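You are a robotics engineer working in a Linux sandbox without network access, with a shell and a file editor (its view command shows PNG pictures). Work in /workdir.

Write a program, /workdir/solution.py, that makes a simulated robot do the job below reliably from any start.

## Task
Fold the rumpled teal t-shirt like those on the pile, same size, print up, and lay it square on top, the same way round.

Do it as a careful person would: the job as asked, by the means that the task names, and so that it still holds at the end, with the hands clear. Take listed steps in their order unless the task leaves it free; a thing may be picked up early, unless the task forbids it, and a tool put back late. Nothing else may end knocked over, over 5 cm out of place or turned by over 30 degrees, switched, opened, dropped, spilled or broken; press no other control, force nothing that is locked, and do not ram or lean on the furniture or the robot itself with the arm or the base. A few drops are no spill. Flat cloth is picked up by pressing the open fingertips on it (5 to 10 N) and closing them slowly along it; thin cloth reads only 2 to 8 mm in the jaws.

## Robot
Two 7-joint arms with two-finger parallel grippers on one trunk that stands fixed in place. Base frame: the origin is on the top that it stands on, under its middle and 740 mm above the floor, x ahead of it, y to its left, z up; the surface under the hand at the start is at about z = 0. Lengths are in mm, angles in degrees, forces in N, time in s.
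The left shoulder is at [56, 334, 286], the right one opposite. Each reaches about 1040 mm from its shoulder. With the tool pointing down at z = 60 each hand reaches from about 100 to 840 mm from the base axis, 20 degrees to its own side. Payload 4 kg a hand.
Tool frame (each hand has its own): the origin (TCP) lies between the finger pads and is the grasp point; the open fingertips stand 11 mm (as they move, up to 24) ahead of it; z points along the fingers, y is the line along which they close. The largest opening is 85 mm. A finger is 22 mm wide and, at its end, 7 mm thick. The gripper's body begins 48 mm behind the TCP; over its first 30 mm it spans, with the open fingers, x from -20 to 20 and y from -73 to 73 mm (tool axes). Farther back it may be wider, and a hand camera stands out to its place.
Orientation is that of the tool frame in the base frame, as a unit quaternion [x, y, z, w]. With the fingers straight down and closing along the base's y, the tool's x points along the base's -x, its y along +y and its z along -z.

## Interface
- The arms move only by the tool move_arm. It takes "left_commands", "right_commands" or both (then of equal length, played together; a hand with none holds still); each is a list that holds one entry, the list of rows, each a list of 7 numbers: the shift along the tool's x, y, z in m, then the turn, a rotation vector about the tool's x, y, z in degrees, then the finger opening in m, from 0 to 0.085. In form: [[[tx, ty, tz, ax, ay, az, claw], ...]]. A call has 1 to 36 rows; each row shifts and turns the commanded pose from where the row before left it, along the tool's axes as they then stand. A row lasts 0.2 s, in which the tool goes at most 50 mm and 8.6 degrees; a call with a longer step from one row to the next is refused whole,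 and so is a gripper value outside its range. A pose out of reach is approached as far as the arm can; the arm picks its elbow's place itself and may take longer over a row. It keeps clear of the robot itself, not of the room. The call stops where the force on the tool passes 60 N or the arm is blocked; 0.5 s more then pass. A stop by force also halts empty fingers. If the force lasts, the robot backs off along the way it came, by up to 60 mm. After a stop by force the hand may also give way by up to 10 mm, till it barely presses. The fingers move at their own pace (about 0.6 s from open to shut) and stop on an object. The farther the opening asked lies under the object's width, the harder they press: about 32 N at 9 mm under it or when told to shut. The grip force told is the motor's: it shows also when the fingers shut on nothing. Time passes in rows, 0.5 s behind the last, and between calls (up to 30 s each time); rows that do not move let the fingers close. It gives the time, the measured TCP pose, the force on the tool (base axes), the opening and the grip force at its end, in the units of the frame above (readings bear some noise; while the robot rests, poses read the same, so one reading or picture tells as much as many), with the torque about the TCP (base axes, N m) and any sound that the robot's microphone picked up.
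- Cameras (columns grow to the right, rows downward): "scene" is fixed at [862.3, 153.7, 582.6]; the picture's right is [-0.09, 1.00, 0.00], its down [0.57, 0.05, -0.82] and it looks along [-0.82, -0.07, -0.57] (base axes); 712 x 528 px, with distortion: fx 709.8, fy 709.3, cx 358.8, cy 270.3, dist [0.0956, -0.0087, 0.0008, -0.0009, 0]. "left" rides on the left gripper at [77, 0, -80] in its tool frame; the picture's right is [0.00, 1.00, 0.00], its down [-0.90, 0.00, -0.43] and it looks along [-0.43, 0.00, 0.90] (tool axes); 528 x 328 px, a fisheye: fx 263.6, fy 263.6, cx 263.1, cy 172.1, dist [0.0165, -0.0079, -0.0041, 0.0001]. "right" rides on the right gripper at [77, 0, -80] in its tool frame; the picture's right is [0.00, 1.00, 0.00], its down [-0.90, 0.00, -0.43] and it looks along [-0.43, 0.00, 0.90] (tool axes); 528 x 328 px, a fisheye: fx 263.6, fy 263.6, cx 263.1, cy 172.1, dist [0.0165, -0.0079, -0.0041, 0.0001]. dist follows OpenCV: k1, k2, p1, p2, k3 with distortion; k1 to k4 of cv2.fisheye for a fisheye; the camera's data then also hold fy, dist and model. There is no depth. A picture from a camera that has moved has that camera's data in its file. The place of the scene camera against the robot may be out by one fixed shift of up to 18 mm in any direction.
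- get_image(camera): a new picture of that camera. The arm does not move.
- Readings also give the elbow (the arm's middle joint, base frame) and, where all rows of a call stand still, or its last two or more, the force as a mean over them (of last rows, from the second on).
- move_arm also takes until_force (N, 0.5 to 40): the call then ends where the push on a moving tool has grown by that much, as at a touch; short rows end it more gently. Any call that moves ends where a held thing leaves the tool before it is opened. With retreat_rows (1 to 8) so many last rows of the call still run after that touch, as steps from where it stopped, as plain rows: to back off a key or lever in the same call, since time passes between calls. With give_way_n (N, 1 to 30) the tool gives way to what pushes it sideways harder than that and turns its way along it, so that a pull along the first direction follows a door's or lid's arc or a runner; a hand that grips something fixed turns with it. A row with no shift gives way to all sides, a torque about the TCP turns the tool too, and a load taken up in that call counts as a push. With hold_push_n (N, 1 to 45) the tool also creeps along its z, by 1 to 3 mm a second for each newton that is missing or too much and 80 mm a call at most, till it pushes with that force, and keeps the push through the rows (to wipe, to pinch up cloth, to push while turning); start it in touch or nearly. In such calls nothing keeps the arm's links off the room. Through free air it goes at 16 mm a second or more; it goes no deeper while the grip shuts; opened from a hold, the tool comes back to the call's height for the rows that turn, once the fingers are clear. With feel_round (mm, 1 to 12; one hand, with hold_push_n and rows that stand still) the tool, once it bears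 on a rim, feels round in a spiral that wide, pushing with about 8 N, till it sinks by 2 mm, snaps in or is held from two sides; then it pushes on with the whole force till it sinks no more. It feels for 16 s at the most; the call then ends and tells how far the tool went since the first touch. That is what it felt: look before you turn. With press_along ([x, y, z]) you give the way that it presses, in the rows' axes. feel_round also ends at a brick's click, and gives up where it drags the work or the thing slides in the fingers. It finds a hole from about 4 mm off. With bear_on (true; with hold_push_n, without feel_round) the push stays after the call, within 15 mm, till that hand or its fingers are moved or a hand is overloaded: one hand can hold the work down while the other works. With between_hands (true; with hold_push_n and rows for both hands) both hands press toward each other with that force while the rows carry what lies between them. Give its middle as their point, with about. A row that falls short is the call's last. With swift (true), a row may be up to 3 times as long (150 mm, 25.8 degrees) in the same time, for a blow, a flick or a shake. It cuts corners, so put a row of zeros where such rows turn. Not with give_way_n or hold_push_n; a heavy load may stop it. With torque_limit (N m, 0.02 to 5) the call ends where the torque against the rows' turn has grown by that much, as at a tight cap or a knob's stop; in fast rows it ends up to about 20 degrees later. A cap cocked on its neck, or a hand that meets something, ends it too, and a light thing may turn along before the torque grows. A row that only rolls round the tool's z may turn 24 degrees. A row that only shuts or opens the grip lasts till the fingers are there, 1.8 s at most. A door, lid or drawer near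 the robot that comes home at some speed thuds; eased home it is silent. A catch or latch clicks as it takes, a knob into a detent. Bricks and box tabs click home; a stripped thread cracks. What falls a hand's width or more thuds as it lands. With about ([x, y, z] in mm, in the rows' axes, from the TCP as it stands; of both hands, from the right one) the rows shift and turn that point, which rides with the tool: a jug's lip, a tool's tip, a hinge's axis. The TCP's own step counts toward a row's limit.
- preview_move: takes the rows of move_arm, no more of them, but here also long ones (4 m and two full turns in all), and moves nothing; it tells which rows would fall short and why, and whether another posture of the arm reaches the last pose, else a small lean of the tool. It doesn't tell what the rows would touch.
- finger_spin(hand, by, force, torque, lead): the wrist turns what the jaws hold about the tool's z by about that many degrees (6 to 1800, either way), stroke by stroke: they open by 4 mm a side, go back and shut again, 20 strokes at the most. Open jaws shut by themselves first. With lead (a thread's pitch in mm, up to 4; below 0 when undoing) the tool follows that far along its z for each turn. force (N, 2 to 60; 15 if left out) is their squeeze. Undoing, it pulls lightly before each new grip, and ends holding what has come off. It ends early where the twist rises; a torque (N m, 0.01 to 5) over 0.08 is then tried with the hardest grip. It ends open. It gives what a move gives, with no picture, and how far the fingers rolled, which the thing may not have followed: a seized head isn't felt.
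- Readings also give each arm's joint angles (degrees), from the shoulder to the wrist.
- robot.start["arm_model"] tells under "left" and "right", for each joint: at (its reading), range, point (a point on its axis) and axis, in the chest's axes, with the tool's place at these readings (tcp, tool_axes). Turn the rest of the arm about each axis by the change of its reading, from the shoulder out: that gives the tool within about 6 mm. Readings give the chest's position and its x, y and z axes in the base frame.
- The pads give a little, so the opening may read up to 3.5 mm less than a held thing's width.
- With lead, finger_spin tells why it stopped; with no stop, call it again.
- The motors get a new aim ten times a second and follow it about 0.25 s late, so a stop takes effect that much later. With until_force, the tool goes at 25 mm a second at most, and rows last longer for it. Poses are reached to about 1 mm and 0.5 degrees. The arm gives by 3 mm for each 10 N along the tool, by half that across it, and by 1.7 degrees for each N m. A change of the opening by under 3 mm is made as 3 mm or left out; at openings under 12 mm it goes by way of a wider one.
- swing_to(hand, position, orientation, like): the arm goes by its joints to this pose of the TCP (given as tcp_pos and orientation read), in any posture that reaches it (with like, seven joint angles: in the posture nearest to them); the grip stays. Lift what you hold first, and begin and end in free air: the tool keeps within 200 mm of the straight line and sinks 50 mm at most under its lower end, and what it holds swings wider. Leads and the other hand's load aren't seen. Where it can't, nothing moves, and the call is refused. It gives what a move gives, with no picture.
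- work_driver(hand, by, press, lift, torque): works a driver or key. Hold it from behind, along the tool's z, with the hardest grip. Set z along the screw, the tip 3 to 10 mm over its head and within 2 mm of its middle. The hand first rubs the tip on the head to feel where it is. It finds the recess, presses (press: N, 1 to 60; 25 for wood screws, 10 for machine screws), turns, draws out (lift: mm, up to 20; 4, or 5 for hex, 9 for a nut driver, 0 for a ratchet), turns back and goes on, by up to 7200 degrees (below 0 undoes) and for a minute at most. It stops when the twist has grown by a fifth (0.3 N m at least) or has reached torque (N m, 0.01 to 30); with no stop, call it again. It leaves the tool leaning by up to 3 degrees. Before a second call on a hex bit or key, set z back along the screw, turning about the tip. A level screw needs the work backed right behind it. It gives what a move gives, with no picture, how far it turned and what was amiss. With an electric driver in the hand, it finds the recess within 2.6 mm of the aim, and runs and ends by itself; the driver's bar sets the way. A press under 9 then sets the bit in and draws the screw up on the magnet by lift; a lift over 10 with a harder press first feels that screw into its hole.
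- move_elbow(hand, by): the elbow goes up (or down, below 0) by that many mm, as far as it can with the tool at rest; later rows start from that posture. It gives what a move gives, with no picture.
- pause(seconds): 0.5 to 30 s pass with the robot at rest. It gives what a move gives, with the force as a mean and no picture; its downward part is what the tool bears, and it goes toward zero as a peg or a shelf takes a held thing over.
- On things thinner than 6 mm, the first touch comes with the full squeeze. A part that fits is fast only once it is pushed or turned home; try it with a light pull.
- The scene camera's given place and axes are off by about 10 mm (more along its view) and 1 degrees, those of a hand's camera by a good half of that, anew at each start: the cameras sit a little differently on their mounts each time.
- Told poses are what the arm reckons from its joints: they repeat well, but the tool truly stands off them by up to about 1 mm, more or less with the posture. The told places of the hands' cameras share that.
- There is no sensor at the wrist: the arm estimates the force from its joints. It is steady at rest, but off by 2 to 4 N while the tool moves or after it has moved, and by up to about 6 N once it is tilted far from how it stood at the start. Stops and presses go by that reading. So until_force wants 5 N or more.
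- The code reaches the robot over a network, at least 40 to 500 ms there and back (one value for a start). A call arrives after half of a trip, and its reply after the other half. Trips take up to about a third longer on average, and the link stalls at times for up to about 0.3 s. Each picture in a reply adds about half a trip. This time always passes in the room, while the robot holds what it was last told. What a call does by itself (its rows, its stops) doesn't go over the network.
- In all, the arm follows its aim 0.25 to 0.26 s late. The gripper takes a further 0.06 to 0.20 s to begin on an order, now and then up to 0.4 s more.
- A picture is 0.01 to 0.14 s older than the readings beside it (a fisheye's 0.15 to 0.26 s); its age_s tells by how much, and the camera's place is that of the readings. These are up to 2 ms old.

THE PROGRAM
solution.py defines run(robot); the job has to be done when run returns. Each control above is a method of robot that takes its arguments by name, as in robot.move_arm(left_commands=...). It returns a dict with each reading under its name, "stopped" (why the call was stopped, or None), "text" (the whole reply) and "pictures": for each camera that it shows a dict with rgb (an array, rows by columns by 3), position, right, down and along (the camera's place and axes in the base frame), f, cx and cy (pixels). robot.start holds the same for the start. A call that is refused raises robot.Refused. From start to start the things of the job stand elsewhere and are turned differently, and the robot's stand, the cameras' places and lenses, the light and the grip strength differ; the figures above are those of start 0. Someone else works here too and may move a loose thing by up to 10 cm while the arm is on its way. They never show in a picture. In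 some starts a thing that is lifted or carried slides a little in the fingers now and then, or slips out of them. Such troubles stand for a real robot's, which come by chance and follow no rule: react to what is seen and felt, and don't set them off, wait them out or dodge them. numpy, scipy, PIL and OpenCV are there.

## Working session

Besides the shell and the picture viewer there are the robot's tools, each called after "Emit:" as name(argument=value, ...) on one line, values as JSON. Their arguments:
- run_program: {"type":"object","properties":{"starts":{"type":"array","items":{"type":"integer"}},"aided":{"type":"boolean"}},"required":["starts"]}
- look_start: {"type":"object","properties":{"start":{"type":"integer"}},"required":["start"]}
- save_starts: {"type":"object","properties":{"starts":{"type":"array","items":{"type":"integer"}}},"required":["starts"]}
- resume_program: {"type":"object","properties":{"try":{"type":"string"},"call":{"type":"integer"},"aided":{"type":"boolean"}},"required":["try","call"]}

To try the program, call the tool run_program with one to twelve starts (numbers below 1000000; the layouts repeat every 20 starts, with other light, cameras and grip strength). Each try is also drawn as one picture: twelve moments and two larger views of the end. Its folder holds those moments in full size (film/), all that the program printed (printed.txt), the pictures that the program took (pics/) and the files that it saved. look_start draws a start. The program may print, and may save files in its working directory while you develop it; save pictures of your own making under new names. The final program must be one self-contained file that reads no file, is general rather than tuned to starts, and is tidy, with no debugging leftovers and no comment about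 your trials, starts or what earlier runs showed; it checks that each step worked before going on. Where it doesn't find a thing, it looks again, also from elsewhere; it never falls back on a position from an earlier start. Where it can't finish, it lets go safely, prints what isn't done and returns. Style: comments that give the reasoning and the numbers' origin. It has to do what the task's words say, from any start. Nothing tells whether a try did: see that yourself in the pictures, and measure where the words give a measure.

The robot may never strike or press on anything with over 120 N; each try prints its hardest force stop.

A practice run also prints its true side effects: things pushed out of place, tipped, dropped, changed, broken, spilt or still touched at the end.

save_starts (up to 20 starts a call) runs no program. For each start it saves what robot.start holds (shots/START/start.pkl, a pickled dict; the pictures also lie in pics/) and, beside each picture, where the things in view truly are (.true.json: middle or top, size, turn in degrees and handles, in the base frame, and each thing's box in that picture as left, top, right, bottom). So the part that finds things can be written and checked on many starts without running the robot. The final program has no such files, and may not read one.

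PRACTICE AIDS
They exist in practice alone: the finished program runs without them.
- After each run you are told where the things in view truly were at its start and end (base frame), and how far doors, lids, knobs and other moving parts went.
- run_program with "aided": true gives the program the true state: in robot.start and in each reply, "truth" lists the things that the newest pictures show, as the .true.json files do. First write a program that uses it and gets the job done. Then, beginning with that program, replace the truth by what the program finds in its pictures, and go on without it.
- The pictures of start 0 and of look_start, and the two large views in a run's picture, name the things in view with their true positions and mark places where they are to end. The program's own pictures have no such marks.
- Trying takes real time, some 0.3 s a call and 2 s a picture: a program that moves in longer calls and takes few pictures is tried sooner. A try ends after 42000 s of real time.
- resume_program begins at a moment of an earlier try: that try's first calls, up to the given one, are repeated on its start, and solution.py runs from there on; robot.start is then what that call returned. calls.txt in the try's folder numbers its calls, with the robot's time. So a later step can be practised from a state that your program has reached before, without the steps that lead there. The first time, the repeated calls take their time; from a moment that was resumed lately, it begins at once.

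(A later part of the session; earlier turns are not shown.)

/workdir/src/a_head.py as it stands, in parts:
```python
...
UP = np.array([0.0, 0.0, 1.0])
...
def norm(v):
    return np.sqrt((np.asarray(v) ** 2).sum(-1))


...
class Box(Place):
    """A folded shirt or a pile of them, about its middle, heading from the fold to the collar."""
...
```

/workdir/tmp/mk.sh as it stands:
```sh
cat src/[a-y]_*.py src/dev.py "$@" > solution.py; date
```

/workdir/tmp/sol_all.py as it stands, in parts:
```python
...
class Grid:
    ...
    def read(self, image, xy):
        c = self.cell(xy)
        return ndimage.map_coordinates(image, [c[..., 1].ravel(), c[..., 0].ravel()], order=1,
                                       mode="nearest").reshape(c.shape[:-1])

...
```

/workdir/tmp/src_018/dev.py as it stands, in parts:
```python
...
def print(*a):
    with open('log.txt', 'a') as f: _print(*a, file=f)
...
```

View /workdir/tmp/a.png

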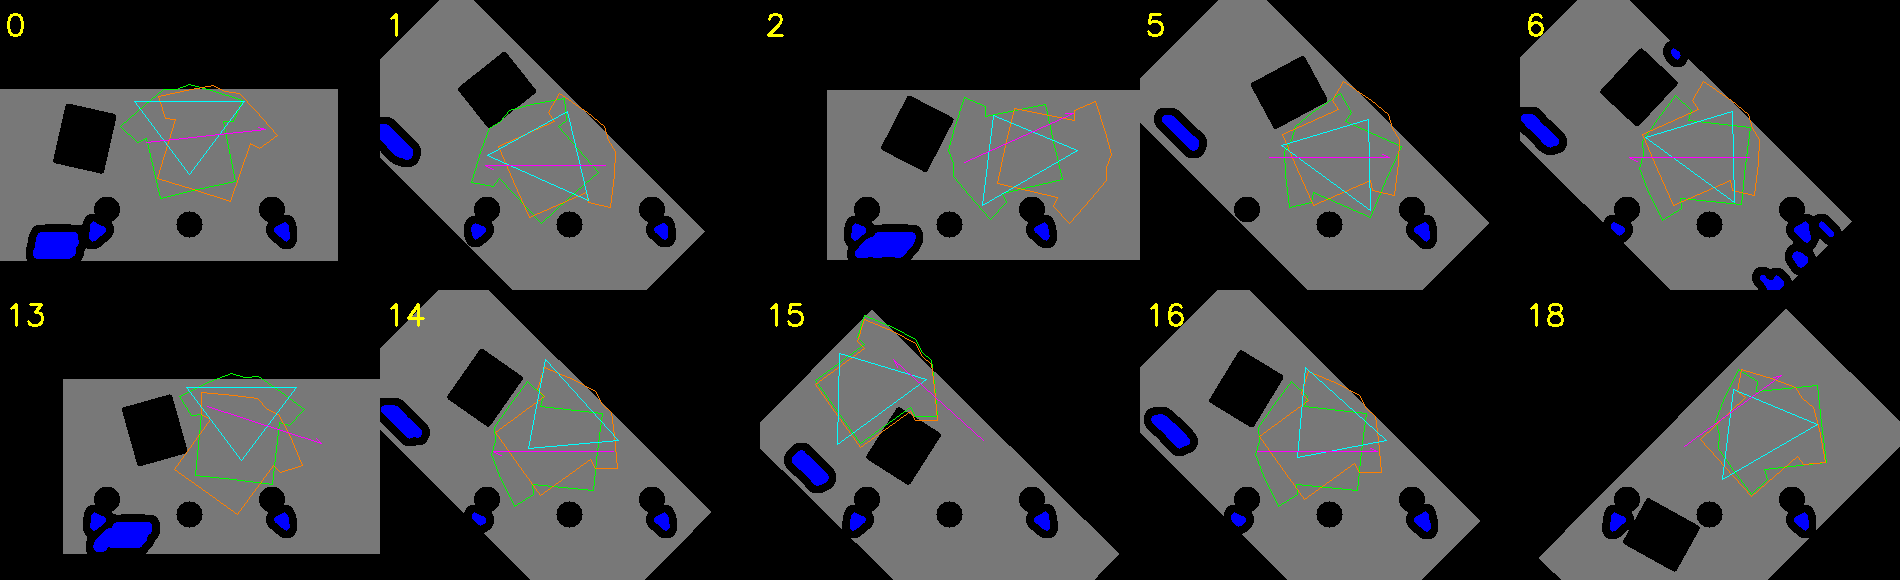

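```bash
cd /workdir && bash tmp/mk.sh dev/hook.py && python3 -c "import solution" && rm -rf tmp/src_022 && cp -r src tmp/src_022; cat tmp/lg.sh
```

```text
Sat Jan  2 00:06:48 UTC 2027
# short log: bash tmp/lg.sh RUN START...
r=$1; shift
for s in "$@"; do echo "== $s"; f=$(find runs/${r}_start$s -name log.txt); grep -v '^  #' $f | grep -v '^LOOK\|^SURVEY' | sed 's/Place(origin=array(//; s/array(//g; s/heading=//' | sed -E 's/([0-9]\.[0-9])[0-9]+/\1/g; s/\.0\b//g' | cut -c1-${W:-170}; done
```

Emit:
run_program(starts=[20,21,22,23,25,26,28,29,30,33,34,36], aided=true)

```text
start 20: the program ran to its end; ended at 2528 s after 916 calls; force stops 0; side effects: none; picture: runs/022_start20/film.png
truly, at the start (base frame, mm): toddler t-shirt middle [400.0, 119.0, 26.0], its own corners (two of the hem, then the upper outer ends) [[383.0, 126.0, 1.0], [413.0, 67.0, 1.0], [432.0, 29.0, 5.0], [339.0, 196.0, 1.0]], the middle of its top edge [393.0, 4.0, 1.0], 24% lying open; folded toddler t-shirt middle [341.0, 417.0, 52.0], turned 77.0 degrees; folded toddler t-shirt middle [332.0, 427.0, 31.0], turned 78.0 degrees; folded toddler t-shirt middle [337.0, 419.0, 10.0], turned 76.0 degrees
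truly, at the end (base frame, mm): toddler t-shirt middle [341.0, 425.0, 72.0], its own corners (two of the hem, then the upper outer ends) [[227.0, 350.0, 74.0], [293.0, 527.0, 55.0], [295.0, 413.0, 72.0], [292.0, 454.0, 67.0]], the middle of its top edge [229.0, 454.0, 63.0], 31% lying open; size sign middle [-50.0, 520.0, 45.0], turned 90.0 degrees

start 21: the program ran to its end; ended at 788 s after 262 calls; force stops 0; side effects: none; picture: runs/022_start21/film.png
truly, at the start (base frame, mm): toddler t-shirt middle [292.0, 15.0, 26.0], its own corners (two of the hem, then the upper outer ends) [[279.0, 29.0, 1.0], [283.0, -38.0, 1.0], [287.0, -80.0, 5.0], [267.0, 110.0, 1.0]], the middle of its top edge [240.0, -88.0, 1.0], 24% lying open; folded toddler t-shirt middle [536.0, 292.0, 52.0], turned 37.0 degrees; folded toddler t-shirt middle [535.0, 304.0, 31.0], turned 38.0 degrees; folded toddler t-shirt middle [536.0, 297.0, 10.0], turned 36.0 degrees
truly, at the end (base frame, mm): toddler t-shirt middle [541.0, 287.0, 77.0], its own corners (two of the hem, then the upper outer ends) [[415.0, 352.0, 58.0], [575.0, 375.0, 67.0], [480.0, 295.0, 87.0], [570.0, 334.0, 80.0]], the middle of its top edge [475.0, 389.0, 64.0], 28% lying open; size sign middle [332.0, 686.0, 45.0], turned 45.0 degrees

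start 22: the program ran to its end; ended at 8267 s after 2903 calls; force stops 0; side effects: none; picture: runs/022_start22/film.png
truly, at the start (base frame, mm): toddler t-shirt middle [371.0, -247.0, 26.0], its own corners (two of the hem, then the upper outer ends) [[352.0, -249.0, 1.0], [407.0, -287.0, 1.0], [442.0, -310.0, 5.0], [280.0, -209.0, 1.0]], the middle of its top edge [420.0, -352.0, 1.0], 24% lying open; folded toddler t-shirt middle [364.0, 133.0, 52.0], turned 62.0 degrees; folded toddler t-shirt middle [358.0, 135.0, 31.0], turned 63.0 degrees; folded toddler t-shirt middle [361.0, 128.0, 10.0], turned 60.0 degrees
truly, at the end (base frame, mm): toddler t-shirt middle [268.0, -203.0, 4.0], its own corners (two of the hem, then the upper outer ends) [[463.0, -383.0, 2.0], [173.0, -448.0, 13.0], [17.0, -154.0, 8.0], [475.0, -50.0, 2.0]], the middle of its top edge [220.0, -40.0, 1.0], 89% lying open

start 23: the program ran to its end; ended at 1213 s after 401 calls; force stops 0; side effects: none; picture: runs/022_start23/film.png
truly, at the start (base frame, mm): toddler t-shirt middle [290.0, -35.0, 26.0], its own corners (two of the hem, then the upper outer ends) [[286.0, -17.0, 1.0], [257.0, -77.0, 1.0], [240.0, -116.0, 5.0], [313.0, 61.0, 1.0]], the middle of its top edge [195.0, -100.0, 1.0], 23% lying open; folded toddler t-shirt middle [600.0, 193.0, 52.0], turned 43.0 degrees; folded toddler t-shirt middle [594.0, 203.0, 31.0], turned 45.0 degrees; folded toddler t-shirt middle [596.0, 196.0, 10.0], turned 42.0 degrees
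truly, at the end (base frame, mm): toddler t-shirt middle [608.0, 188.0, 75.0], its own corners (two of the hem, then the upper outer ends) [[508.0, 214.0, 68.0], [614.0, 297.0, 68.0], [572.0, 211.0, 80.0], [607.0, 249.0, 75.0]], the middle of its top edge [520.0, 266.0, 64.0], 29% lying open; size sign middle [332.0, 545.0, 45.0], turned 45.0 degrees

start 25: the program ran to its end; ended at 1090 s after 336 calls; force stops 0; side effects: none; picture: runs/022_start25/film.png
truly, at the start (base frame, mm): toddler t-shirt middle [349.0, -6.0, 26.0], its own corners (two of the hem, then the upper outer ends) [[341.0, 11.0, 1.0], [327.0, -54.0, 1.0], [318.0, -95.0, 5.0], [351.0, 93.0, 1.0]], the middle of its top edge [271.0, -90.0, 1.0], 24% lying open; folded toddler t-shirt middle [531.0, 169.0, 52.0], turned 27.0 degrees; folded toddler t-shirt middle [531.0, 180.0, 31.0], turned 28.0 degrees; folded toddler t-shirt middle [528.0, 170.0, 10.0], turned 26.0 degrees
truly, at the end (base frame, mm): toddler t-shirt middle [535.0, 157.0, 74.0], its own corners (two of the hem, then the upper outer ends) [[463.0, 207.0, 70.0], [544.0, 257.0, 72.0], [466.0, 174.0, 83.0], [564.0, 222.0, 79.0]], the middle of its top edge [490.0, 269.0, 64.0], 29% lying open; size sign middle [367.0, 580.0, 45.0], turned 45.0 degrees

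start 26: the program ran to its end; ended at 751 s after 245 calls; force stops 0; side effects: none; picture: runs/022_start26/film.png
truly, at the start (base frame, mm): toddler t-shirt middle [340.0, -6.0, 26.0], its own corners (two of the hem, then the upper outer ends) [[339.0, 13.0, 1.0], [301.0, -42.0, 1.0], [278.0, -77.0, 5.0], [378.0, 86.0, 1.0]], the middle of its top edge [237.0, -55.0, 1.0], 24% lying open; folded toddler t-shirt middle [545.0, 284.0, 52.0], turned 46.0 degrees; folded toddler t-shirt middle [536.0, 293.0, 31.0], turned 48.0 degrees; folded toddler t-shirt middle [540.0, 285.0, 10.0], turned 45.0 degrees
truly, at the end (base frame, mm): toddler t-shirt middle [559.0, 269.0, 74.0], its own corners (two of the hem, then the upper outer ends) [[451.0, 290.0, 68.0], [538.0, 354.0, 64.0], [498.0, 263.0, 76.0], [566.0, 335.0, 76.0]], the middle of its top edge [470.0, 352.0, 64.0], 29% lying open; size sign middle [367.0, 651.0, 45.0], turned 45.0 degrees

start 28: the program ran to its end; ended at 1026 s after 333 calls; force stops 0; side effects: none; picture: runs/022_start28/film.png
truly, at the start (base frame, mm): toddler t-shirt middle [344.0, 97.0, 26.0], its own corners (two of the hem, then the upper outer ends) [[340.0, 116.0, 1.0], [311.0, 55.0, 1.0], [294.0, 17.0, 5.0], [368.0, 193.0, 1.0]], the middle of its top edge [250.0, 32.0, 1.0], 24% lying open; folded toddler t-shirt middle [590.0, 339.0, 52.0], turned 26.0 degrees; folded toddler t-shirt middle [590.0, 350.0, 31.0], turned 27.0 degrees; folded toddler t-shirt middle [586.0, 340.0, 10.0], turned 24.0 degrees; size sign middle [403.0, 686.0, 45.0], turned 45.0 degrees
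truly, at the end (base frame, mm): toddler t-shirt middle [597.0, 323.0, 75.0], its own corners (two of the hem, then the upper outer ends) [[515.0, 360.0, 71.0], [604.0, 408.0, 70.0], [533.0, 343.0, 80.0], [626.0, 381.0, 75.0]], the middle of its top edge [542.0, 435.0, 64.0], 29% lying open; size sign middle [403.0, 686.0, 45.0], turned 45.0 degrees

start 29: the program ran to its end; ended at 843 s after 264 calls; force stops 0; side effects: none; picture: runs/022_start29/film.png
truly, at the start (base frame, mm): toddler t-shirt middle [284.0, 31.0, 26.0], its own corners (two of the hem, then the upper outer ends) [[278.0, 49.0, 1.0], [255.0, -14.0, 1.0], [242.0, -54.0, 5.0], [298.0, 129.0, 1.0]], the middle of its top edge [196.0, -43.0, 1.0], 24% lying open; folded toddler t-shirt middle [590.0, 300.0, 52.0], turned 39.0 degrees; folded toddler t-shirt middle [587.0, 311.0, 31.0], turned 40.0 degrees; folded toddler t-shirt middle [589.0, 304.0, 10.0], turned 38.0 degrees; size sign middle [367.0, 651.0, 45.0], turned 45.0 degrees
truly, at the end (base frame, mm): toddler t-shirt middle [594.0, 282.0, 74.0], its own corners (two of the hem, then the upper outer ends) [[492.0, 289.0, 73.0], [598.0, 375.0, 73.0], [522.0, 288.0, 87.0], [599.0, 348.0, 78.0]], the middle of its top edge [503.0, 374.0, 64.0], 30% lying open; size sign middle [367.0, 651.0, 45.0], turned 45.0 degrees

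start 30: the program ran to its end; ended at 535 s after 191 calls; force stops 0; side effects: none; picture: runs/022_start30/film.png
truly, at the start (base frame, mm): toddler t-shirt middle [394.0, -32.0, 26.0], its own corners (two of the hem, then the upper outer ends) [[385.0, -15.0, 1.0], [371.0, -80.0, 1.0], [363.0, -122.0, 5.0], [394.0, 67.0, 1.0]], the middle of its top edge [317.0, -117.0, 1.0], 24% lying open; folded toddler t-shirt middle [631.0, 258.0, 52.0], turned 71.0 degrees; folded toddler t-shirt middle [625.0, 266.0, 31.0], turned 72.0 degrees; folded toddler t-shirt middle [629.0, 259.0, 10.0], turned 70.0 degrees
truly, at the end (base frame, mm): toddler t-shirt middle [650.0, 241.0, 73.0], its own corners (two of the hem, then the upper outer ends) [[556.0, 182.0, 67.0], [612.0, 325.0, 73.0], [594.0, 195.0, 85.0], [609.0, 280.0, 72.0]], the middle of its top edge [530.0, 295.0, 64.0], 32% lying open; size sign middle [403.0, 615.0, 45.0], turned 45.0 degrees

start 33: the program ran to its end; ended at 734 s after 242 calls; force stops 0; side effects: none; picture: runs/022_start33/film.png
truly, at the start (base frame, mm): toddler t-shirt middle [401.0, -206.0, 26.0], its own corners (two of the hem, then the upper outer ends) [[384.0, -197.0, 1.0], [410.0, -259.0, 1.0], [427.0, -298.0, 5.0], [346.0, -124.0, 1.0]], the middle of its top edge [385.0, -320.0, 1.0], 24% lying open; folded toddler t-shirt middle [334.0, 139.0, 52.0], turned 105.0 degrees; folded toddler t-shirt middle [323.0, 136.0, 31.0], turned 106.0 degrees; folded toddler t-shirt middle [330.0, 131.0, 10.0], turned 103.0 degrees
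truly, at the end (base frame, mm): toddler t-shirt middle [342.0, 137.0, 74.0], its own corners (two of the hem, then the upper outer ends) [[310.0, 29.0, 47.0], [267.0, 193.0, 71.0], [301.0, 94.0, 76.0], [300.0, 143.0, 72.0]], the middle of its top edge [221.0, 105.0, 59.0], 32% lying open

start 34: the program ran to its end; ended at 632 s after 209 calls; force stops 0; side effects: none; picture: runs/022_start34/film.png
truly, at the start (base frame, mm): toddler t-shirt middle [329.0, 67.0, 26.0], its own corners (two of the hem, then the upper outer ends) [[329.0, 85.0, 1.0], [288.0, 33.0, 1.0], [263.0, -1.0, 5.0], [373.0, 155.0, 1.0]], the middle of its top edge [222.0, 23.0, 1.0], 24% lying open; folded toddler t-shirt middle [506.0, 341.0, 52.0], turned 55.0 degrees; folded toddler t-shirt middle [494.0, 346.0, 31.0], turned 56.0 degrees; folded toddler t-shirt middle [495.0, 338.0, 10.0], turned 53.0 degrees
truly, at the end (base frame, mm): toddler t-shirt middle [523.0, 332.0, 75.0], its own corners (two of the hem, then the upper outer ends) [[464.0, 347.0, 69.0], [503.0, 417.0, 72.0], [462.0, 339.0, 77.0], [507.0, 387.0, 72.0]], the middle of its top edge [424.0, 412.0, 64.0], 32% lying open; size sign middle [367.0, 651.0, 45.0], turned 45.0 degrees

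start 36: the program ran to its end; ended at 682 s after 226 calls; force stops 0; side effects: none; picture: runs/022_start36/film.png
truly, at the start (base frame, mm): toddler t-shirt middle [306.0, 25.0, 26.0], its own corners (two of the hem, then the upper outer ends) [[295.0, 41.0, 1.0], [289.0, -25.0, 1.0], [285.0, -67.0, 5.0], [296.0, 123.0, 1.0]], the middle of its top edge [238.0, -68.0, 1.0], 24% lying open; folded toddler t-shirt middle [502.0, 334.0, 52.0], turned 58.0 degrees; folded toddler t-shirt middle [490.0, 339.0, 31.0], turned 59.0 degrees; folded toddler t-shirt middle [491.0, 330.0, 10.0], turned 56.0 degrees
truly, at the end (base frame, mm): toddler t-shirt middle [515.0, 324.0, 76.0], its own corners (two of the hem, then the upper outer ends) [[418.0, 319.0, 69.0], [476.0, 409.0, 73.0], [447.0, 290.0, 85.0], [508.0, 392.0, 79.0]], the middle of its top edge [413.0, 398.0, 64.0], 29% lying open; size sign middle [332.0, 615.0, 45.0], turned 45.0 degrees
```

```bash
cd /workdir && export OMP_NUM_THREADS=1; cat > tmp/sm.sh <<'EOF'
# one line per look: bash tmp/sm.sh RUN START...
r=$1; shift
W=230 bash /workdir/tmp/lg.sh $r "$@" | grep -v '^PILE' | sed -E 's/^fit ([0-9]+) .*stray ([0-9]+) missing ([0-9]+) (.*) (True|False) area ([0-9]*)[0-9]{3} len ([0-9]+)[.0-9]* ridges ?(.*)/fit \1 s\2 m\3 \4 \5 A\6 L\7 R\8/; s/^fit (-?[0-9]{1,3}) s[0-9]+ m[0-9]{5} .* (True|False) (A[0-9]+ L[0-9]+) R[0-9]*$/f\1/; s/ \[\[.*\]\] False A[0-9]+ L[0-9]+//; s/ \[\[.*\]\] True A[0-9]+ L[0-9]+/ UP/; s/^HANDLE ([a-z_]*) call ([0-9]*) .*/>\1@\2/; s/^fold (\[.*\]) ([0-9]+) .*stray/fold\1 \2 s/; s/packet Box.*length=([0-9]+)[.0-9]*, width=([0-9]+).*/packet \1x\2/; s/, /,/g; s/ +/ /g; s/ missing / m/; s/ REFUSED swing_to.*/refused/; s/^TRUTH.*corners/T/' | tr '\n'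 ' ' | sed 's/ ==/\n==/g; s/\(refused \)\+/ref /g'; echo
EOF
bash tmp/sm.sh 022 20 21 23 25 26 28 29 30 33 34 36
cat > tmp/tv.py <<'EOF'
# top views of all checks: python3 tmp/tv.py RUN start...
import sys,glob,cv2,numpy as np,os
ims=[]
for s in sys.argv[2:]:
    for f in sorted(glob.glob(f'/workdir/runs/{sys.argv[1]}_start{s}/top*.png')):
        t=cv2.imread(f); cv2.putText(t,s+' '+os.path.basename(f)[3:-4],(3,16),0,0.55,(0,255,255),2); ims.append(t)
while len(ims)%3: ims.append(ims[0]*0)
cv2.imwrite('/workdir/tmp/a.png',np.vstack([np.hstack(ims[i:i+3]) for i in range(0,len(ims),3)]))
EOF
python3 tmp/tv.py 022 20 21 23 25 26 28 29 30 33 34 36
```

```text
== 20 f259 >draw_out@40 f328 >spread@58 f517 >lay_flat@76 fit 1315 s48 m0 UP R4232 >lay_flat@94 fit 1313 s4 m892 R10748 >stroke@112 fit 1301 s0 m468 R6080 >stroke@129 fit 1165 s0 m1316 R14976 >stroke@146 fit 1190 s0 m1268 R4124 >fold@163 fold[1] 1012 s 0 m1392 >fold@180 fold[1,-1] 1057 s 8 m168 ref >fold@198 packet 222x192 >stack@226 CHECK 86 0.9 [10.4 9.4 10.5 23.8] 0.8 -5.4 [-28.1 -7.9] T [[68,97],[68,-83],[43,13],[19,-46]] 94 the shirt does not lie square on the pile the shirt is not to be seen on the table >take_off@285 f250 >draw_out@303 f229 >spread@321 a pinch came up short f239 >spread@337 f435 >lay_flat@355 f604 >draw_out@373 f333 >spread@391 f710 >draw_out@409 f242 >spread@427 f622 >lay_flat@445 fit 949 s72 m5008 R14808 >lay_flat@463 fit 1042 s0 m3656 R12048 >lay_flat@481 fit 1255 s0 m300 R5252 >stroke@499 fit 1217 s0 m764 R11344 >stroke@516 fit 1191 s0 m932 R6372 >stroke@533 fit 1306 s0 m184 R4052 >fold@550 fold[1] 1080 s 0 m616 >fold@567 fold[1,-1] 1022 s 0 m432 ref >fold@588 packet 227x201 >stack@616 CHECK 86 0.9 [ 8.9 13.4 15.7 22.4] 0.8 5.4 [-29.1 3.1] T [[55,68],[50,-119],[52,12],[23,-29]] 96 the shirt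 does not lie square on the pile the shirt is not to be seen on the table >take_off@675 f271 >draw_out@693 f299 >spread@711 f441 >draw_out@729 f545 >spread@747 f754 >lay_flat@765 fit 1142 s364 m1788 R8816 >stroke@783 fit 1168 s72 m60 R7632 >stroke@800 fit 1205 s184 m152 R3932 >fold@817 fold[1] 1086 s 52 m440 >fold@834 fold[1,-1] 991 s 0 m888 >fold@851 packet 221x192 >stack@879 a pinch came up short packet 219x192 >stack@895 CHECK 86 0.9 [18.5 15.3 0.8 18.5] 0.8 -5.5 [-28.7 -2.7] T [[100,87],[72,-100],[47,11],[58,-28]] 96
== 21 f264 >draw_out@40 f351 >spread@58 f735 >draw_out@76 f358 >lay_flat@94 f726 >lay_flat@112 f848 >lay_flat@130 fit 1303 s16 m272 R5268 >stroke@148 fit 1318 s0 m140 R824 >fold@165 fold[1] 1245 s 0 m0 >fold@182 fold[1,-1] 1020 s 0 m204 >fold@199 packet 220x181 >stack@227 a pinch came up short ref packet 218x184 >stack@243 CHECK 90 0.9 [17.1 2.1 7.5 10.3] 0.8 -5.8 [-22.6 8.8] T [[121,58],[43,-83],[37,41],[13,-54]] 101
== 23 f264 >draw_out@40 f429 >spread@58 f341 >draw_out@76 f296 >spread@94 f674 >lay_flat@112 fit 1099 s12 m6176 R20084 >stroke@130 fit 1037 s0 m3564 R19236 >stroke@147 fit 884 s0 m5460 R >stroke@164 fit 1139 s0 m3036 R16016 >stroke@181 fit 1096 s208 m740 R12836 >stroke@198 fit 1254 s0 m8 R10516 >lay_flat@218 fit 1322 s24 m20 R11824 >stroke@236 fit 1203 s300 m328 R8848 >stroke@253 fit 1063 s32 m612 R13640 >stroke@270 fit 1171 s12 m1120 R10104 >stroke@287 fit 1180 s240 m876 R9212 >stroke@304 fit 1223 s28 m452 R5320 >fold@321 fold[1] 1024 s 260 m572 >fold@338 fold[1,-1] 962 s 0 m220 >fold@355 packet 214x192 >stack@383 CHECK 88 0.9 [ 6. 1. 1. 14.9] 0.8 1.1 [-19.6 13. ] T [[80,53],[70,-82],[35,8],[39,-44]] 96
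== 25 f266 >draw_out@40 f335 >spread@58 f462 >lay_flat@76 f531 >draw_out@94 f407 >spread@112 f415 >draw_out@130 f393 >spread@148 f777 >draw_out@166 f384 >spread@184 f740 >draw_out@202 f304 >spread@220 f827 >lay_flat@238 fit 1261 s168 m0 R712 >fold@256 fold[1] 1178 s 128 m0 >fold@273 fold[1,-1] 1053 s 0 m0 >fold@290 packet 219x178 >stack@318 CHECK 82 0.9 [7.3 5.5 2.1 2.6] 0.9 1.1 [-29.8 -5.3] T [[67,42],[74,-53],[36,55],[34,-54]] 95
== 26 f265 >draw_out@40 f327 >spread@58 f380 >draw_out@76 f291 >spread@94 f724 >lay_flat@112 fit 1034 s0 m14000 R8896 >lay_flat@130 fit 1299 s116 m224 R524 >fold@148 fold[1] 1190 s 176 m64 >fold@165 fold[1,-1] 1081 s 20 m0 >slide@182 fold[1,-1] 1092 s 0 m0 >fold@199 packet 221x191 >stack@227 CHECK 84 0.9 [ 0.1 6.5 12.7 9. ] 0.8 0.2 [-33.9 2.1] T [[74,59],[55,-47],[22,46],[22,-53]] 95
== 28 f262 >draw_out@40 f338 >spread@58 f735 >lay_flat@76 fit 1301 s0 m1148 R4920 >lay_flat@94 f745 >lay_flat@112 f770 >lay_flat@130 f678 >lay_flat@148 f858 >lay_flat@166 fit 1215 s0 m508 R20348 >stroke@184 fit 1190 s0 m724 R17764 >lay_flat@201 fit 1197 s0 m1600 R14952 >stroke@219 fit 1246 s0 m76 R6068 >stroke@236 fit 1207 s16 m464 R2796 >fold@253 fold[1] 1060 s 152 m124 >fold@270 fold[1,-1] 1007 s 0 m40 >fold@287 packet 223x179 >stack@315 CHECK 90 0.9 [5.1 4.4 9.6 3.7] 0.9 0 [-26.4 -1.9] T [[52,57],[56,-44],[29,49],[22,-51]] 95
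== 29 f269 >draw_out@40 f295 >spread@58 f787 >lay_flat@76 f793 >lay_flat@94 f950 >lay_flat@112 fit 915 s0 m9220 R8232 >lay_flat@131 f852 >lay_flat@149 fit 1185 s236 m1084 R4820 >stroke@167 fit 1336 s0 m0 R8 >fold@184 fold[1] 1167 s 0 m0 >fold@201 fold[1,-1] 1022 s 20 m0 >fold@218 packet 230x195 >stack@246 CHECK 84 0.9 [ 9.9 13.6 10. 1. ] 0.9 3.7 [-21.9 8.2] T [[56,81],[55,-55],[36,59],[34,-39]] 95
== 30 f264 >draw_out@40 f319 >spread@58 f554 >lay_flat@76 fit 1350 s68 m164 R7964 >stroke@94 fit 1278 s64 m596 R2160 >fold@111 fold[1] 1083 s 0 m264 >fold@128 fold[1,-1] 1003 s 8 m112 >fold@145 packet 225x192 >stack@173 CHECK 84 0.9 [ 9.8 17. 14.9 4.8] 0.8 4 [-22. -5.1] T [[50,92],[43,-61],[19,68],[31,-17]] 96
== 33 f258 >draw_out@40 f362 >spread@58 f603 >lay_flat@76 f759 >lay_flat@94 the cloth slipped on the way fit 1354 s0 m24 R19792 >stroke@112 fit 1312 s152 m120 R6872 >stroke@129 fit 1215 s0 m100 R3132 >fold@146 fold[1] 1017 s 896 m0 >fold@163 a pinch came up short fold[1] 1029 s 780 m20 >fold@179 fold[1,-1] 938 s 8 m0 >fold@196 packet 230x200 >stack@224 CHECK 86 0.9 [19.7 14.3 7.2 7.5] 0.9 -2.7 [-4.9 4.5] T [[53,96],[51,-74],[44,31],[32,-17]] 92
== 34 f266 >draw_out@40 f329 >spread@58 f743 >lay_flat@76 f920 >lay_flat@94 fit 1306 s8 m396 R6028 >stroke@112 fit 1284 s8 m28 R2792 >fold@129 fold[1] 1137 s 140 m0 >fold@146 fold[1,-1] 1008 s 12 m0 >fold@163 packet 235x196 >stack@191 CHECK 84 0.9 [ 7.7 3.8 13.4 18.4] 0.9 -5 [-23.4 -0.8] T [[39,17],[47,-63],[36,25],[27,-41]] 95
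== 36 f262 >draw_out@40 f278 >spread@58 f610 >lay_flat@76 fit 1284 s32 m200 UP R5996 >lay_flat@94 fit 1297 s72 m4 R6540 >stroke@112 fit 1285 s4 m356 R3692 >stroke@129 fit 1254 s104 m252 R2040 >fold@146 fold[1] 1070 s 68 m296 >fold@163 fold[1,-1] 965 s 0 m36 >fold@180 packet 220x178 >stack@208 CHECK 92 0.9 [7.5 0.9 8.6 8.1] 0.9 -2 [-25.8 0.6] T [[64,53],[62,-54],[24,62],[26,-57]] 97 
```

View /workdir/tmp/a.png

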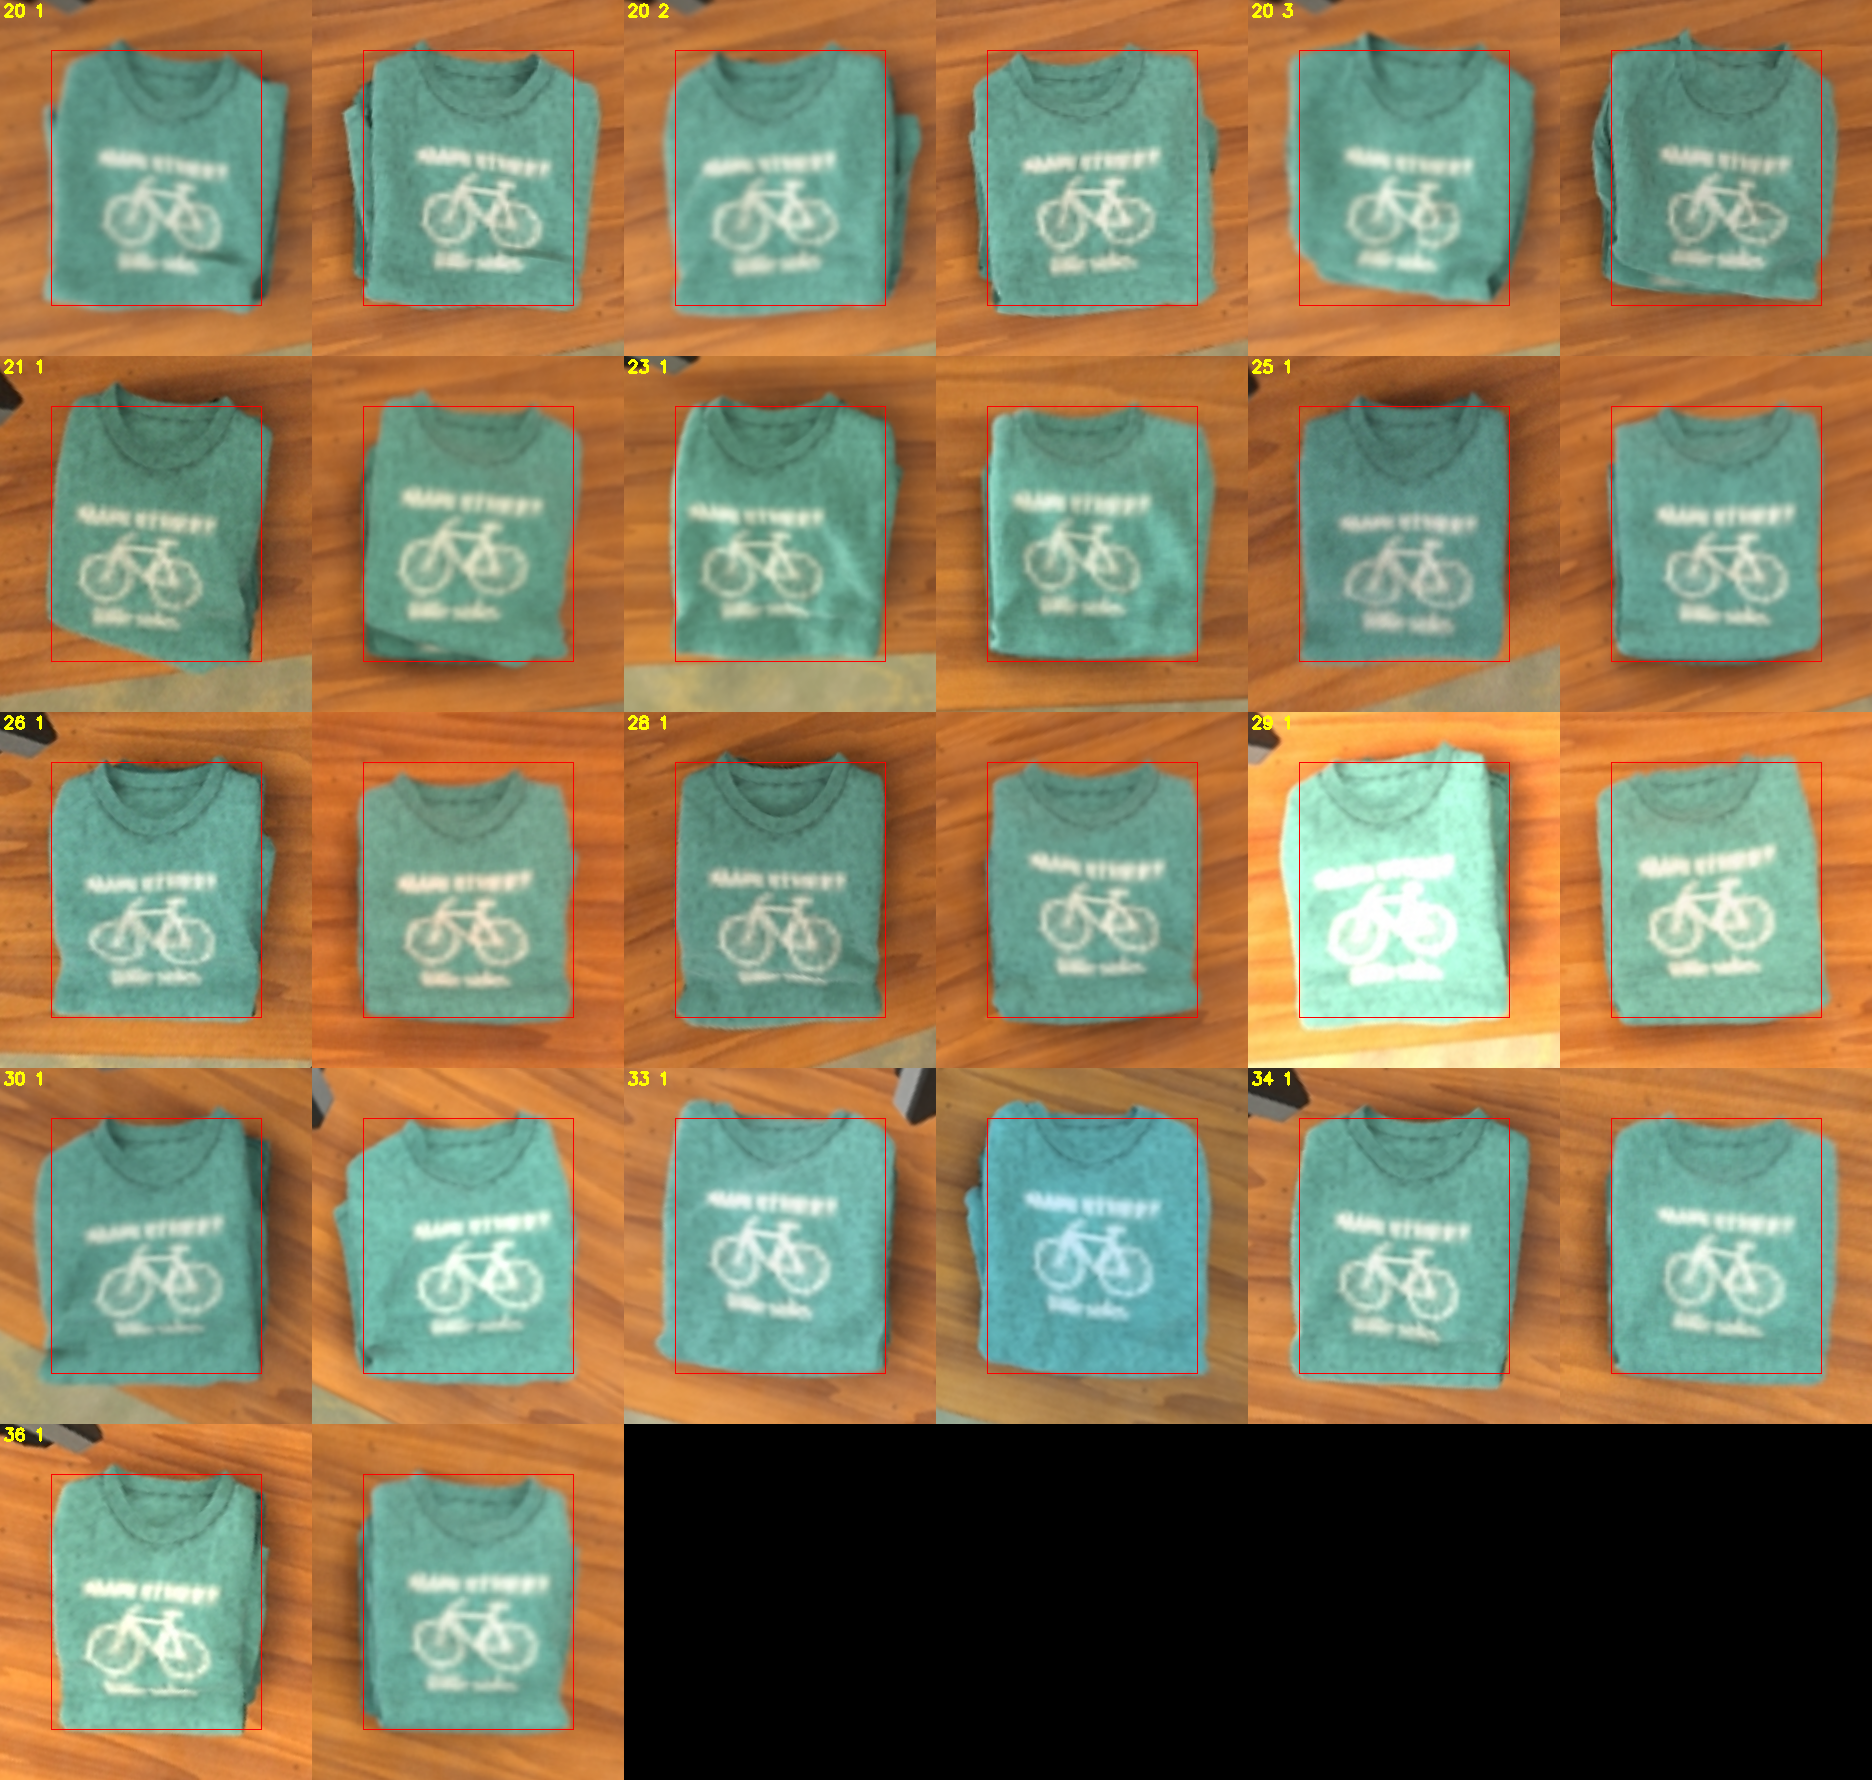

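```bash
cd /workdir && export OMP_NUM_THREADS=1; cat > tmp/wd.py <<'EOF'
# hem-corner and sleeve separations through the folds
import sys,re,json,numpy as np
for s in sys.argv[2:]:
    L=open(f'/workdir/runs/{sys.argv[1]}_start{s}/log.txt').read().split('\n'); t=None; out=f'{s}:'; k=0
    for i,l in enumerate(L):
        m=re.search(r'image \w+ (\{.*\})',l)
        if m: t=json.loads(m[1])
        if l.startswith('PILE'): m=re.search(r'length=([\d.]+), width=([\d.]+), top=([\d.]+)',l); out+=f' P{float(m[1]):.0f}x{float(m[2]):.0f}/{m[3][:-2]}'
        if l.startswith(('fold [1, -1]','fold [-1, 1]','packet','CHECK')):
            c=np.array(t['own_corners'])[:,:2]; out+=f' {l[:1]}({np.linalg.norm(c[0]-c[1]):.0f},{np.linalg.norm(c[2]-c[3]):.0f})'
        if l.startswith('HANDLE stack'):
            out+=' c'+l.split()[4]
            for x in L[i+2:i+5]:
                w=re.findall(r' w([\d.]+)/(\d+)',x)
                if w: out+=' '+'|'.join(f'{a}/{b}' for a,b in w)
    print(out)
EOF
python3 tmp/wd.py 022 20 21 23 25 26 28 29 30 33 34 36; bash tmp/sm.sh 022 22 | cut -c1-2600; grep -c . runs/022_start22/log.txt; for s in 20 21 22 23 25 30 34; do grep 'real=' runs/022_start$s/log.txt | tail -1 | cut -c1-40; done
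```

```text
20: P219x187/60 f(75,84) P220x187/60 p(69,85) c2.9 8.3/22|8.1/22 7.5/20|7.3/20 7.5/20|7.3/20 C(180,64) f(70,90) P220x187/60 p(75,91) c2.4 7.5/20|8.1/26 6.5/18|7.5/24 6.8/18|7.5/24 C(187,50) f(102,80) P220x186/60 p(93,78) c3.5 7.5/20|3.6/4 40.3/0|40.0/0 p(96,79) c2.3 7.5/22|6.5/8 7.3/20|2.1/26 7.3/21|2.1/26 C(189,41)
21: P226x184/54 f(113,94) P224x185/56 p(124,93) c0.9 7.7/31|5.3/7 40.5/0|39.6/0 p(129,93) c0.8 8.4/26|5.5/8 7.7/24|4.8/4 7.7/24|4.4/3 C(162,98)
23: P223x185/56 f(59,64) P223x187/56 p(76,67) c11.1 8.4/21|8.7/17 7.3/18|7.3/13 7.6/19|7.3/14 C(135,52)
25: P223x182/56 f(53,121) P222x182/56 p(66,122) c2.6 7.0/19|7.4/25 6.2/18|6.6/24 6.6/18|6.6/23 C(95,109)
26: P224x186/52 f(79,103) f(79,103) P214x179/66 p(81,103) c2.7 7.9/22|7.6/23 7.6/21|6.9/22 7.6/21|6.9/21 C(108,99)
28: P221x179/60 f(74,108) P223x180/58 p(85,108) c1.9 7.9/37|7.2/34 7.6/36|6.8/32 7.6/36|6.8/32 C(101,100)
29: P224x185/54 f(72,109) P223x185/56 p(81,108) c4.4 7.5/19|7.2/24 6.4/16|6.8/23 6.8/16|6.8/23 C(136,98)
30: P224x189/56 f(85,105) P223x188/58 p(89,105) c3.6 7.7/31|8.0/34 6.6/29|7.3/31 7.3/29|7.3/31 C(154,86)
33: P224x188/56 f(91,58) P224x189/56 p(104,57) c1.1 8.3/23|7.7/16 6.7/18|6.4/13 7.0/19|6.7/13 C(170,49)
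34: P227x185/52 f(59,81) P225x186/54 p(61,79) c0.6 7.5/35|7.3/30 7.3/35|6.0/25 7.5/35|6.5/25 C(80,66)
36: P222x183/58 f(86,118) P221x183/58 p(84,117) c0.8 7.5/29|7.2/27 7.2/28|6.7/26 7.2/28|6.7/25 C(107,119)
== 22 f265 >draw_out@40 f329 >spread@58 f619 >draw_out@76 f493 >spread@94 f827 >lay_flat@112 fit 1354 s288 m0 R11400 >stroke@130 fit 1368 s124 m0 R8292 >stroke@147 fit 1304 s360 m0 R736 >fold@164 fold[1] 1075 s 248 m128 >fold@181 fold[1,-1] 1061 s 68 m0 >fold@198 packet 221x185 ref the hands can't carry the folded shirt to the pile f315 >draw_out@246 f312 >draw_out@264 f334 >spread@282 f382 >draw_out@300 f293 >spread@318 f582 >draw_out@336 f295 >spread@354 f650 >lay_flat@372 fit 1076 s420 m1428 R29376 >lay_flat@390 fit 1164 s4 m2076 UP R26816 >lay_flat@408 fit 923 s0 m9256 R33272 >lay_flat@426 fit 1213 s0 m752 R26452 >stroke@444 fit 805 s728 m2380 R >stroke@461 fit 1169 s0 m716 R24732 >lay_flat@478 fit 1205 s0 m924 R28032 >stroke@496 fit 1058 s0 m3544 R29980 >lay_flat@513 fit 1310 s48 m72 R29624 >stroke@531 fit 1073 s0 m860 R23172 >stroke@548 fit 1224 s0 m500 R26144 >stroke@565 fit 930 s716 m1772 R21588 >stroke@582 fit 1294 s0 m236 R22340 >stroke@599 fit 1177 s0 m1224 R14796 >lay_flat@616 fit 1296 s0 m328 R23344 >stroke@634 fit 1235 s0 m184 R14008 >stroke@651 fit 1309 s0 m24 R12444 >stroke@668 fit 1273 s120 m292 R15620 >stroke@685 fit 1191 s36 m140 R4596 >fold@702 fold[-1] 1182 s 0 m4 >slide@719 fold[-1] 1172 s 0 m64 >fold@736 fold[-1,1] 1095 s 0 m0 >fold@753 packet 223x186 >stack@781 CHECK 82 0.9 [15.2 22. 5. 7.6] 0.8 -4.6 [-27.3 2.9] T [[84,94],[66,-48],[34,35],[54,-3]] 95 the shirt does not lie square on the pile the shirt is not to be seen on the table >take_off@840 f256 >draw_out@858 f249 >spread@876 f807 >lay_flat@894 fit 1249 s0 m324 UP R20584 >lay_flat@912 f983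 >lay_flat@930 f883 >lay_flat@948 f924 >lay_flat@966 fit 933 s4 m6816 UP R25100 >lay_flat@984 fit 1363 s0 m148 R31788 >stroke@1002 fit 1107 s136 m1340 R15636 >stroke@1019 fit 977 s244 m1572 R17128 >stroke@1036 fit 1125 s0 m1092 R13988 >stroke@1053 fit 1017 s32 m2044 R11744 >stroke@1070 fit 935 s364 m3388 R6956 >lay_flat@1087 fit 1271 s0 m164 R22660 >stroke@1105 fit 1122 s352 m396 R10908 >stroke@1122 fit 1185 s24 m472 R13368 >stroke@1139 fit 950 s1620 m1720 R8864 >stroke@1156 fit 1100 s0 m1072 R16840 >stroke@1173 fit 967 s656 m2392 R8900 >lay_flat@1190 fit 1230 s0 m332 R16160 >stroke@1208 fit 1000 s980 m1636 R9024 >stroke@1225 fit 993 s88 m7292 R21108 >lay_flat@1242 fit 1080 s24 m5860 UP R23380 >lay_flat@1260 fit 1208 s648 m220 R25168 >stroke@1278 fit 1202 s0 m844 R27492 >stroke@1295 fit 1034 s280 m848 R25500 >stroke@1312 fit 1309 s24 m132 R27164 >stroke@1329 fit 1157 s80 m704 R19528 >stroke@1346 fit 1126 s0 m1224 R18360 >lay_flat@1363 the shirt would not lie flat fit 1358 s216 m0 R23684 >st
3392
  #913 swing_to t=2528.1 real=6975 | l [
  #261 swing_to t=788.0 real=2524 | l [1
  #2895 swing_to t=8266.6 real=21442 | r
  #401 swing_to t=1213.3 real=3099 | l [
  #336 swing_to t=1090.2 real=3383 | l [
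  #191 swing_to t=535.4 real=1582 | l [1
  #209 swing_to t=632.2 real=2077 | l [1
```

```bash
cd /workdir && export OMP_NUM_THREADS=1; python3 - <<'EOF'
import glob,cv2,numpy as np,re
rows=[]
for s in (20,21,23,25,30,33,34,28):
    L=open(f'runs/022_start{s}/log.txt').read().split('\n'); n=0; ks=[]
    for l in L:
        if l.startswith('LOOK'): n=int(l.split()[1])
        if l.startswith('HANDLE fold') or l.startswith('HANDLE stack'):
            ks.append(n)
            if l.startswith('HANDLE stack'): break
    ks=[ks[0],ks[1],ks[-2],ks[-1]]
    rows.append(np.hstack([cv2.putText(cv2.resize(cv2.imread(f'runs/022_start{s}/o{k:02d}.png')[30:410,30:410],(240,240),interpolation=cv2.INTER_AREA),f'{s}:{k}',(3,16),0,0.5,(0,255,255),2) for k in ks]))
cv2.imwrite('tmp/a.png',np.vstack([np.hstack(rows[i:i+2]) for i in range(0,8,2)]))
EOF
grep -n -B12 -m1 "can't carry" runs/022_start22/log.txt | grep -v image | cut -c1-220; grep -c "can't carry" runs/022_start22/log.txt;  grep "CHECK\|can't\|not straight\|not of" runs/022_start22/log.txt | cut -c1-100
```

```text
261-   REFUSED swing_to it found no way there; nothing moved
262-  #225 swing_to t=647.9 real=1685 | r [395,-390,380] F[1,1,0] w84.8/0 q[-7,4,3,90,0,87,0]
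263-  #226 swing_to t=651.7 real=1688 | l [394,389,380] F[1,-1,0] w85.1/0 q[-10,3,1,90,0,87,0]
264-  #227 swing_to t=654.3 real=1690 | r [456,-222,226] F[0,1,1] w84.8/0 q[13,24,0,92,-2,72,-3]
265-   REFUSED swing_to it found no way there; nothing moved
266-  #228 swing_to t=655.2 real=1691 | l [395,389,380] F[1,0,0] w85.1/0 q[-9,3,1,90,0,87,0]
267-  #229 swing_to t=657.8 real=1692 | r [395,-389,379] F[0,2,-1] w84.8/0 q[-10,4,0,90,0,87,0]
268-  #230 swing_to t=663.0 real=1696 | l [184,-280,224] F[0,-2,1] w85.1/0 q[78,64,1,15,-1,113,-87]
269-   REFUSED swing_to it found no way there; nothing moved
270-  #231 swing_to t=674.2 real=1703 | l [390,-235,186] F[-2,2,2] w85.1/0 q[53,62,-2,28,-12,97,120]
271-  #232 swing_to t=678.1 real=1706 | r [251,-268,183] F[0,1,0] w84.8/0 q[-12,-4,3,142,-28,48,35]
272-  #233 preview_move left hand would fall short: row 17 (row 17: the arm would meet the other arm; short by 54.0 mm and 10.0 degrees; another posture of the arm reaches the last pose)
273:the hands can't carry the folded shirt to the pile
3
the hands can't carry the folded shirt to the pile
CHECK 82.0 0.97 [15.2 22.   5.   7.6] 0.887 -4.6 [-27.3   2.9]
the hands can't carry the folded shirt to the pile
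the hands can't carry the folded shirt to the pile
```

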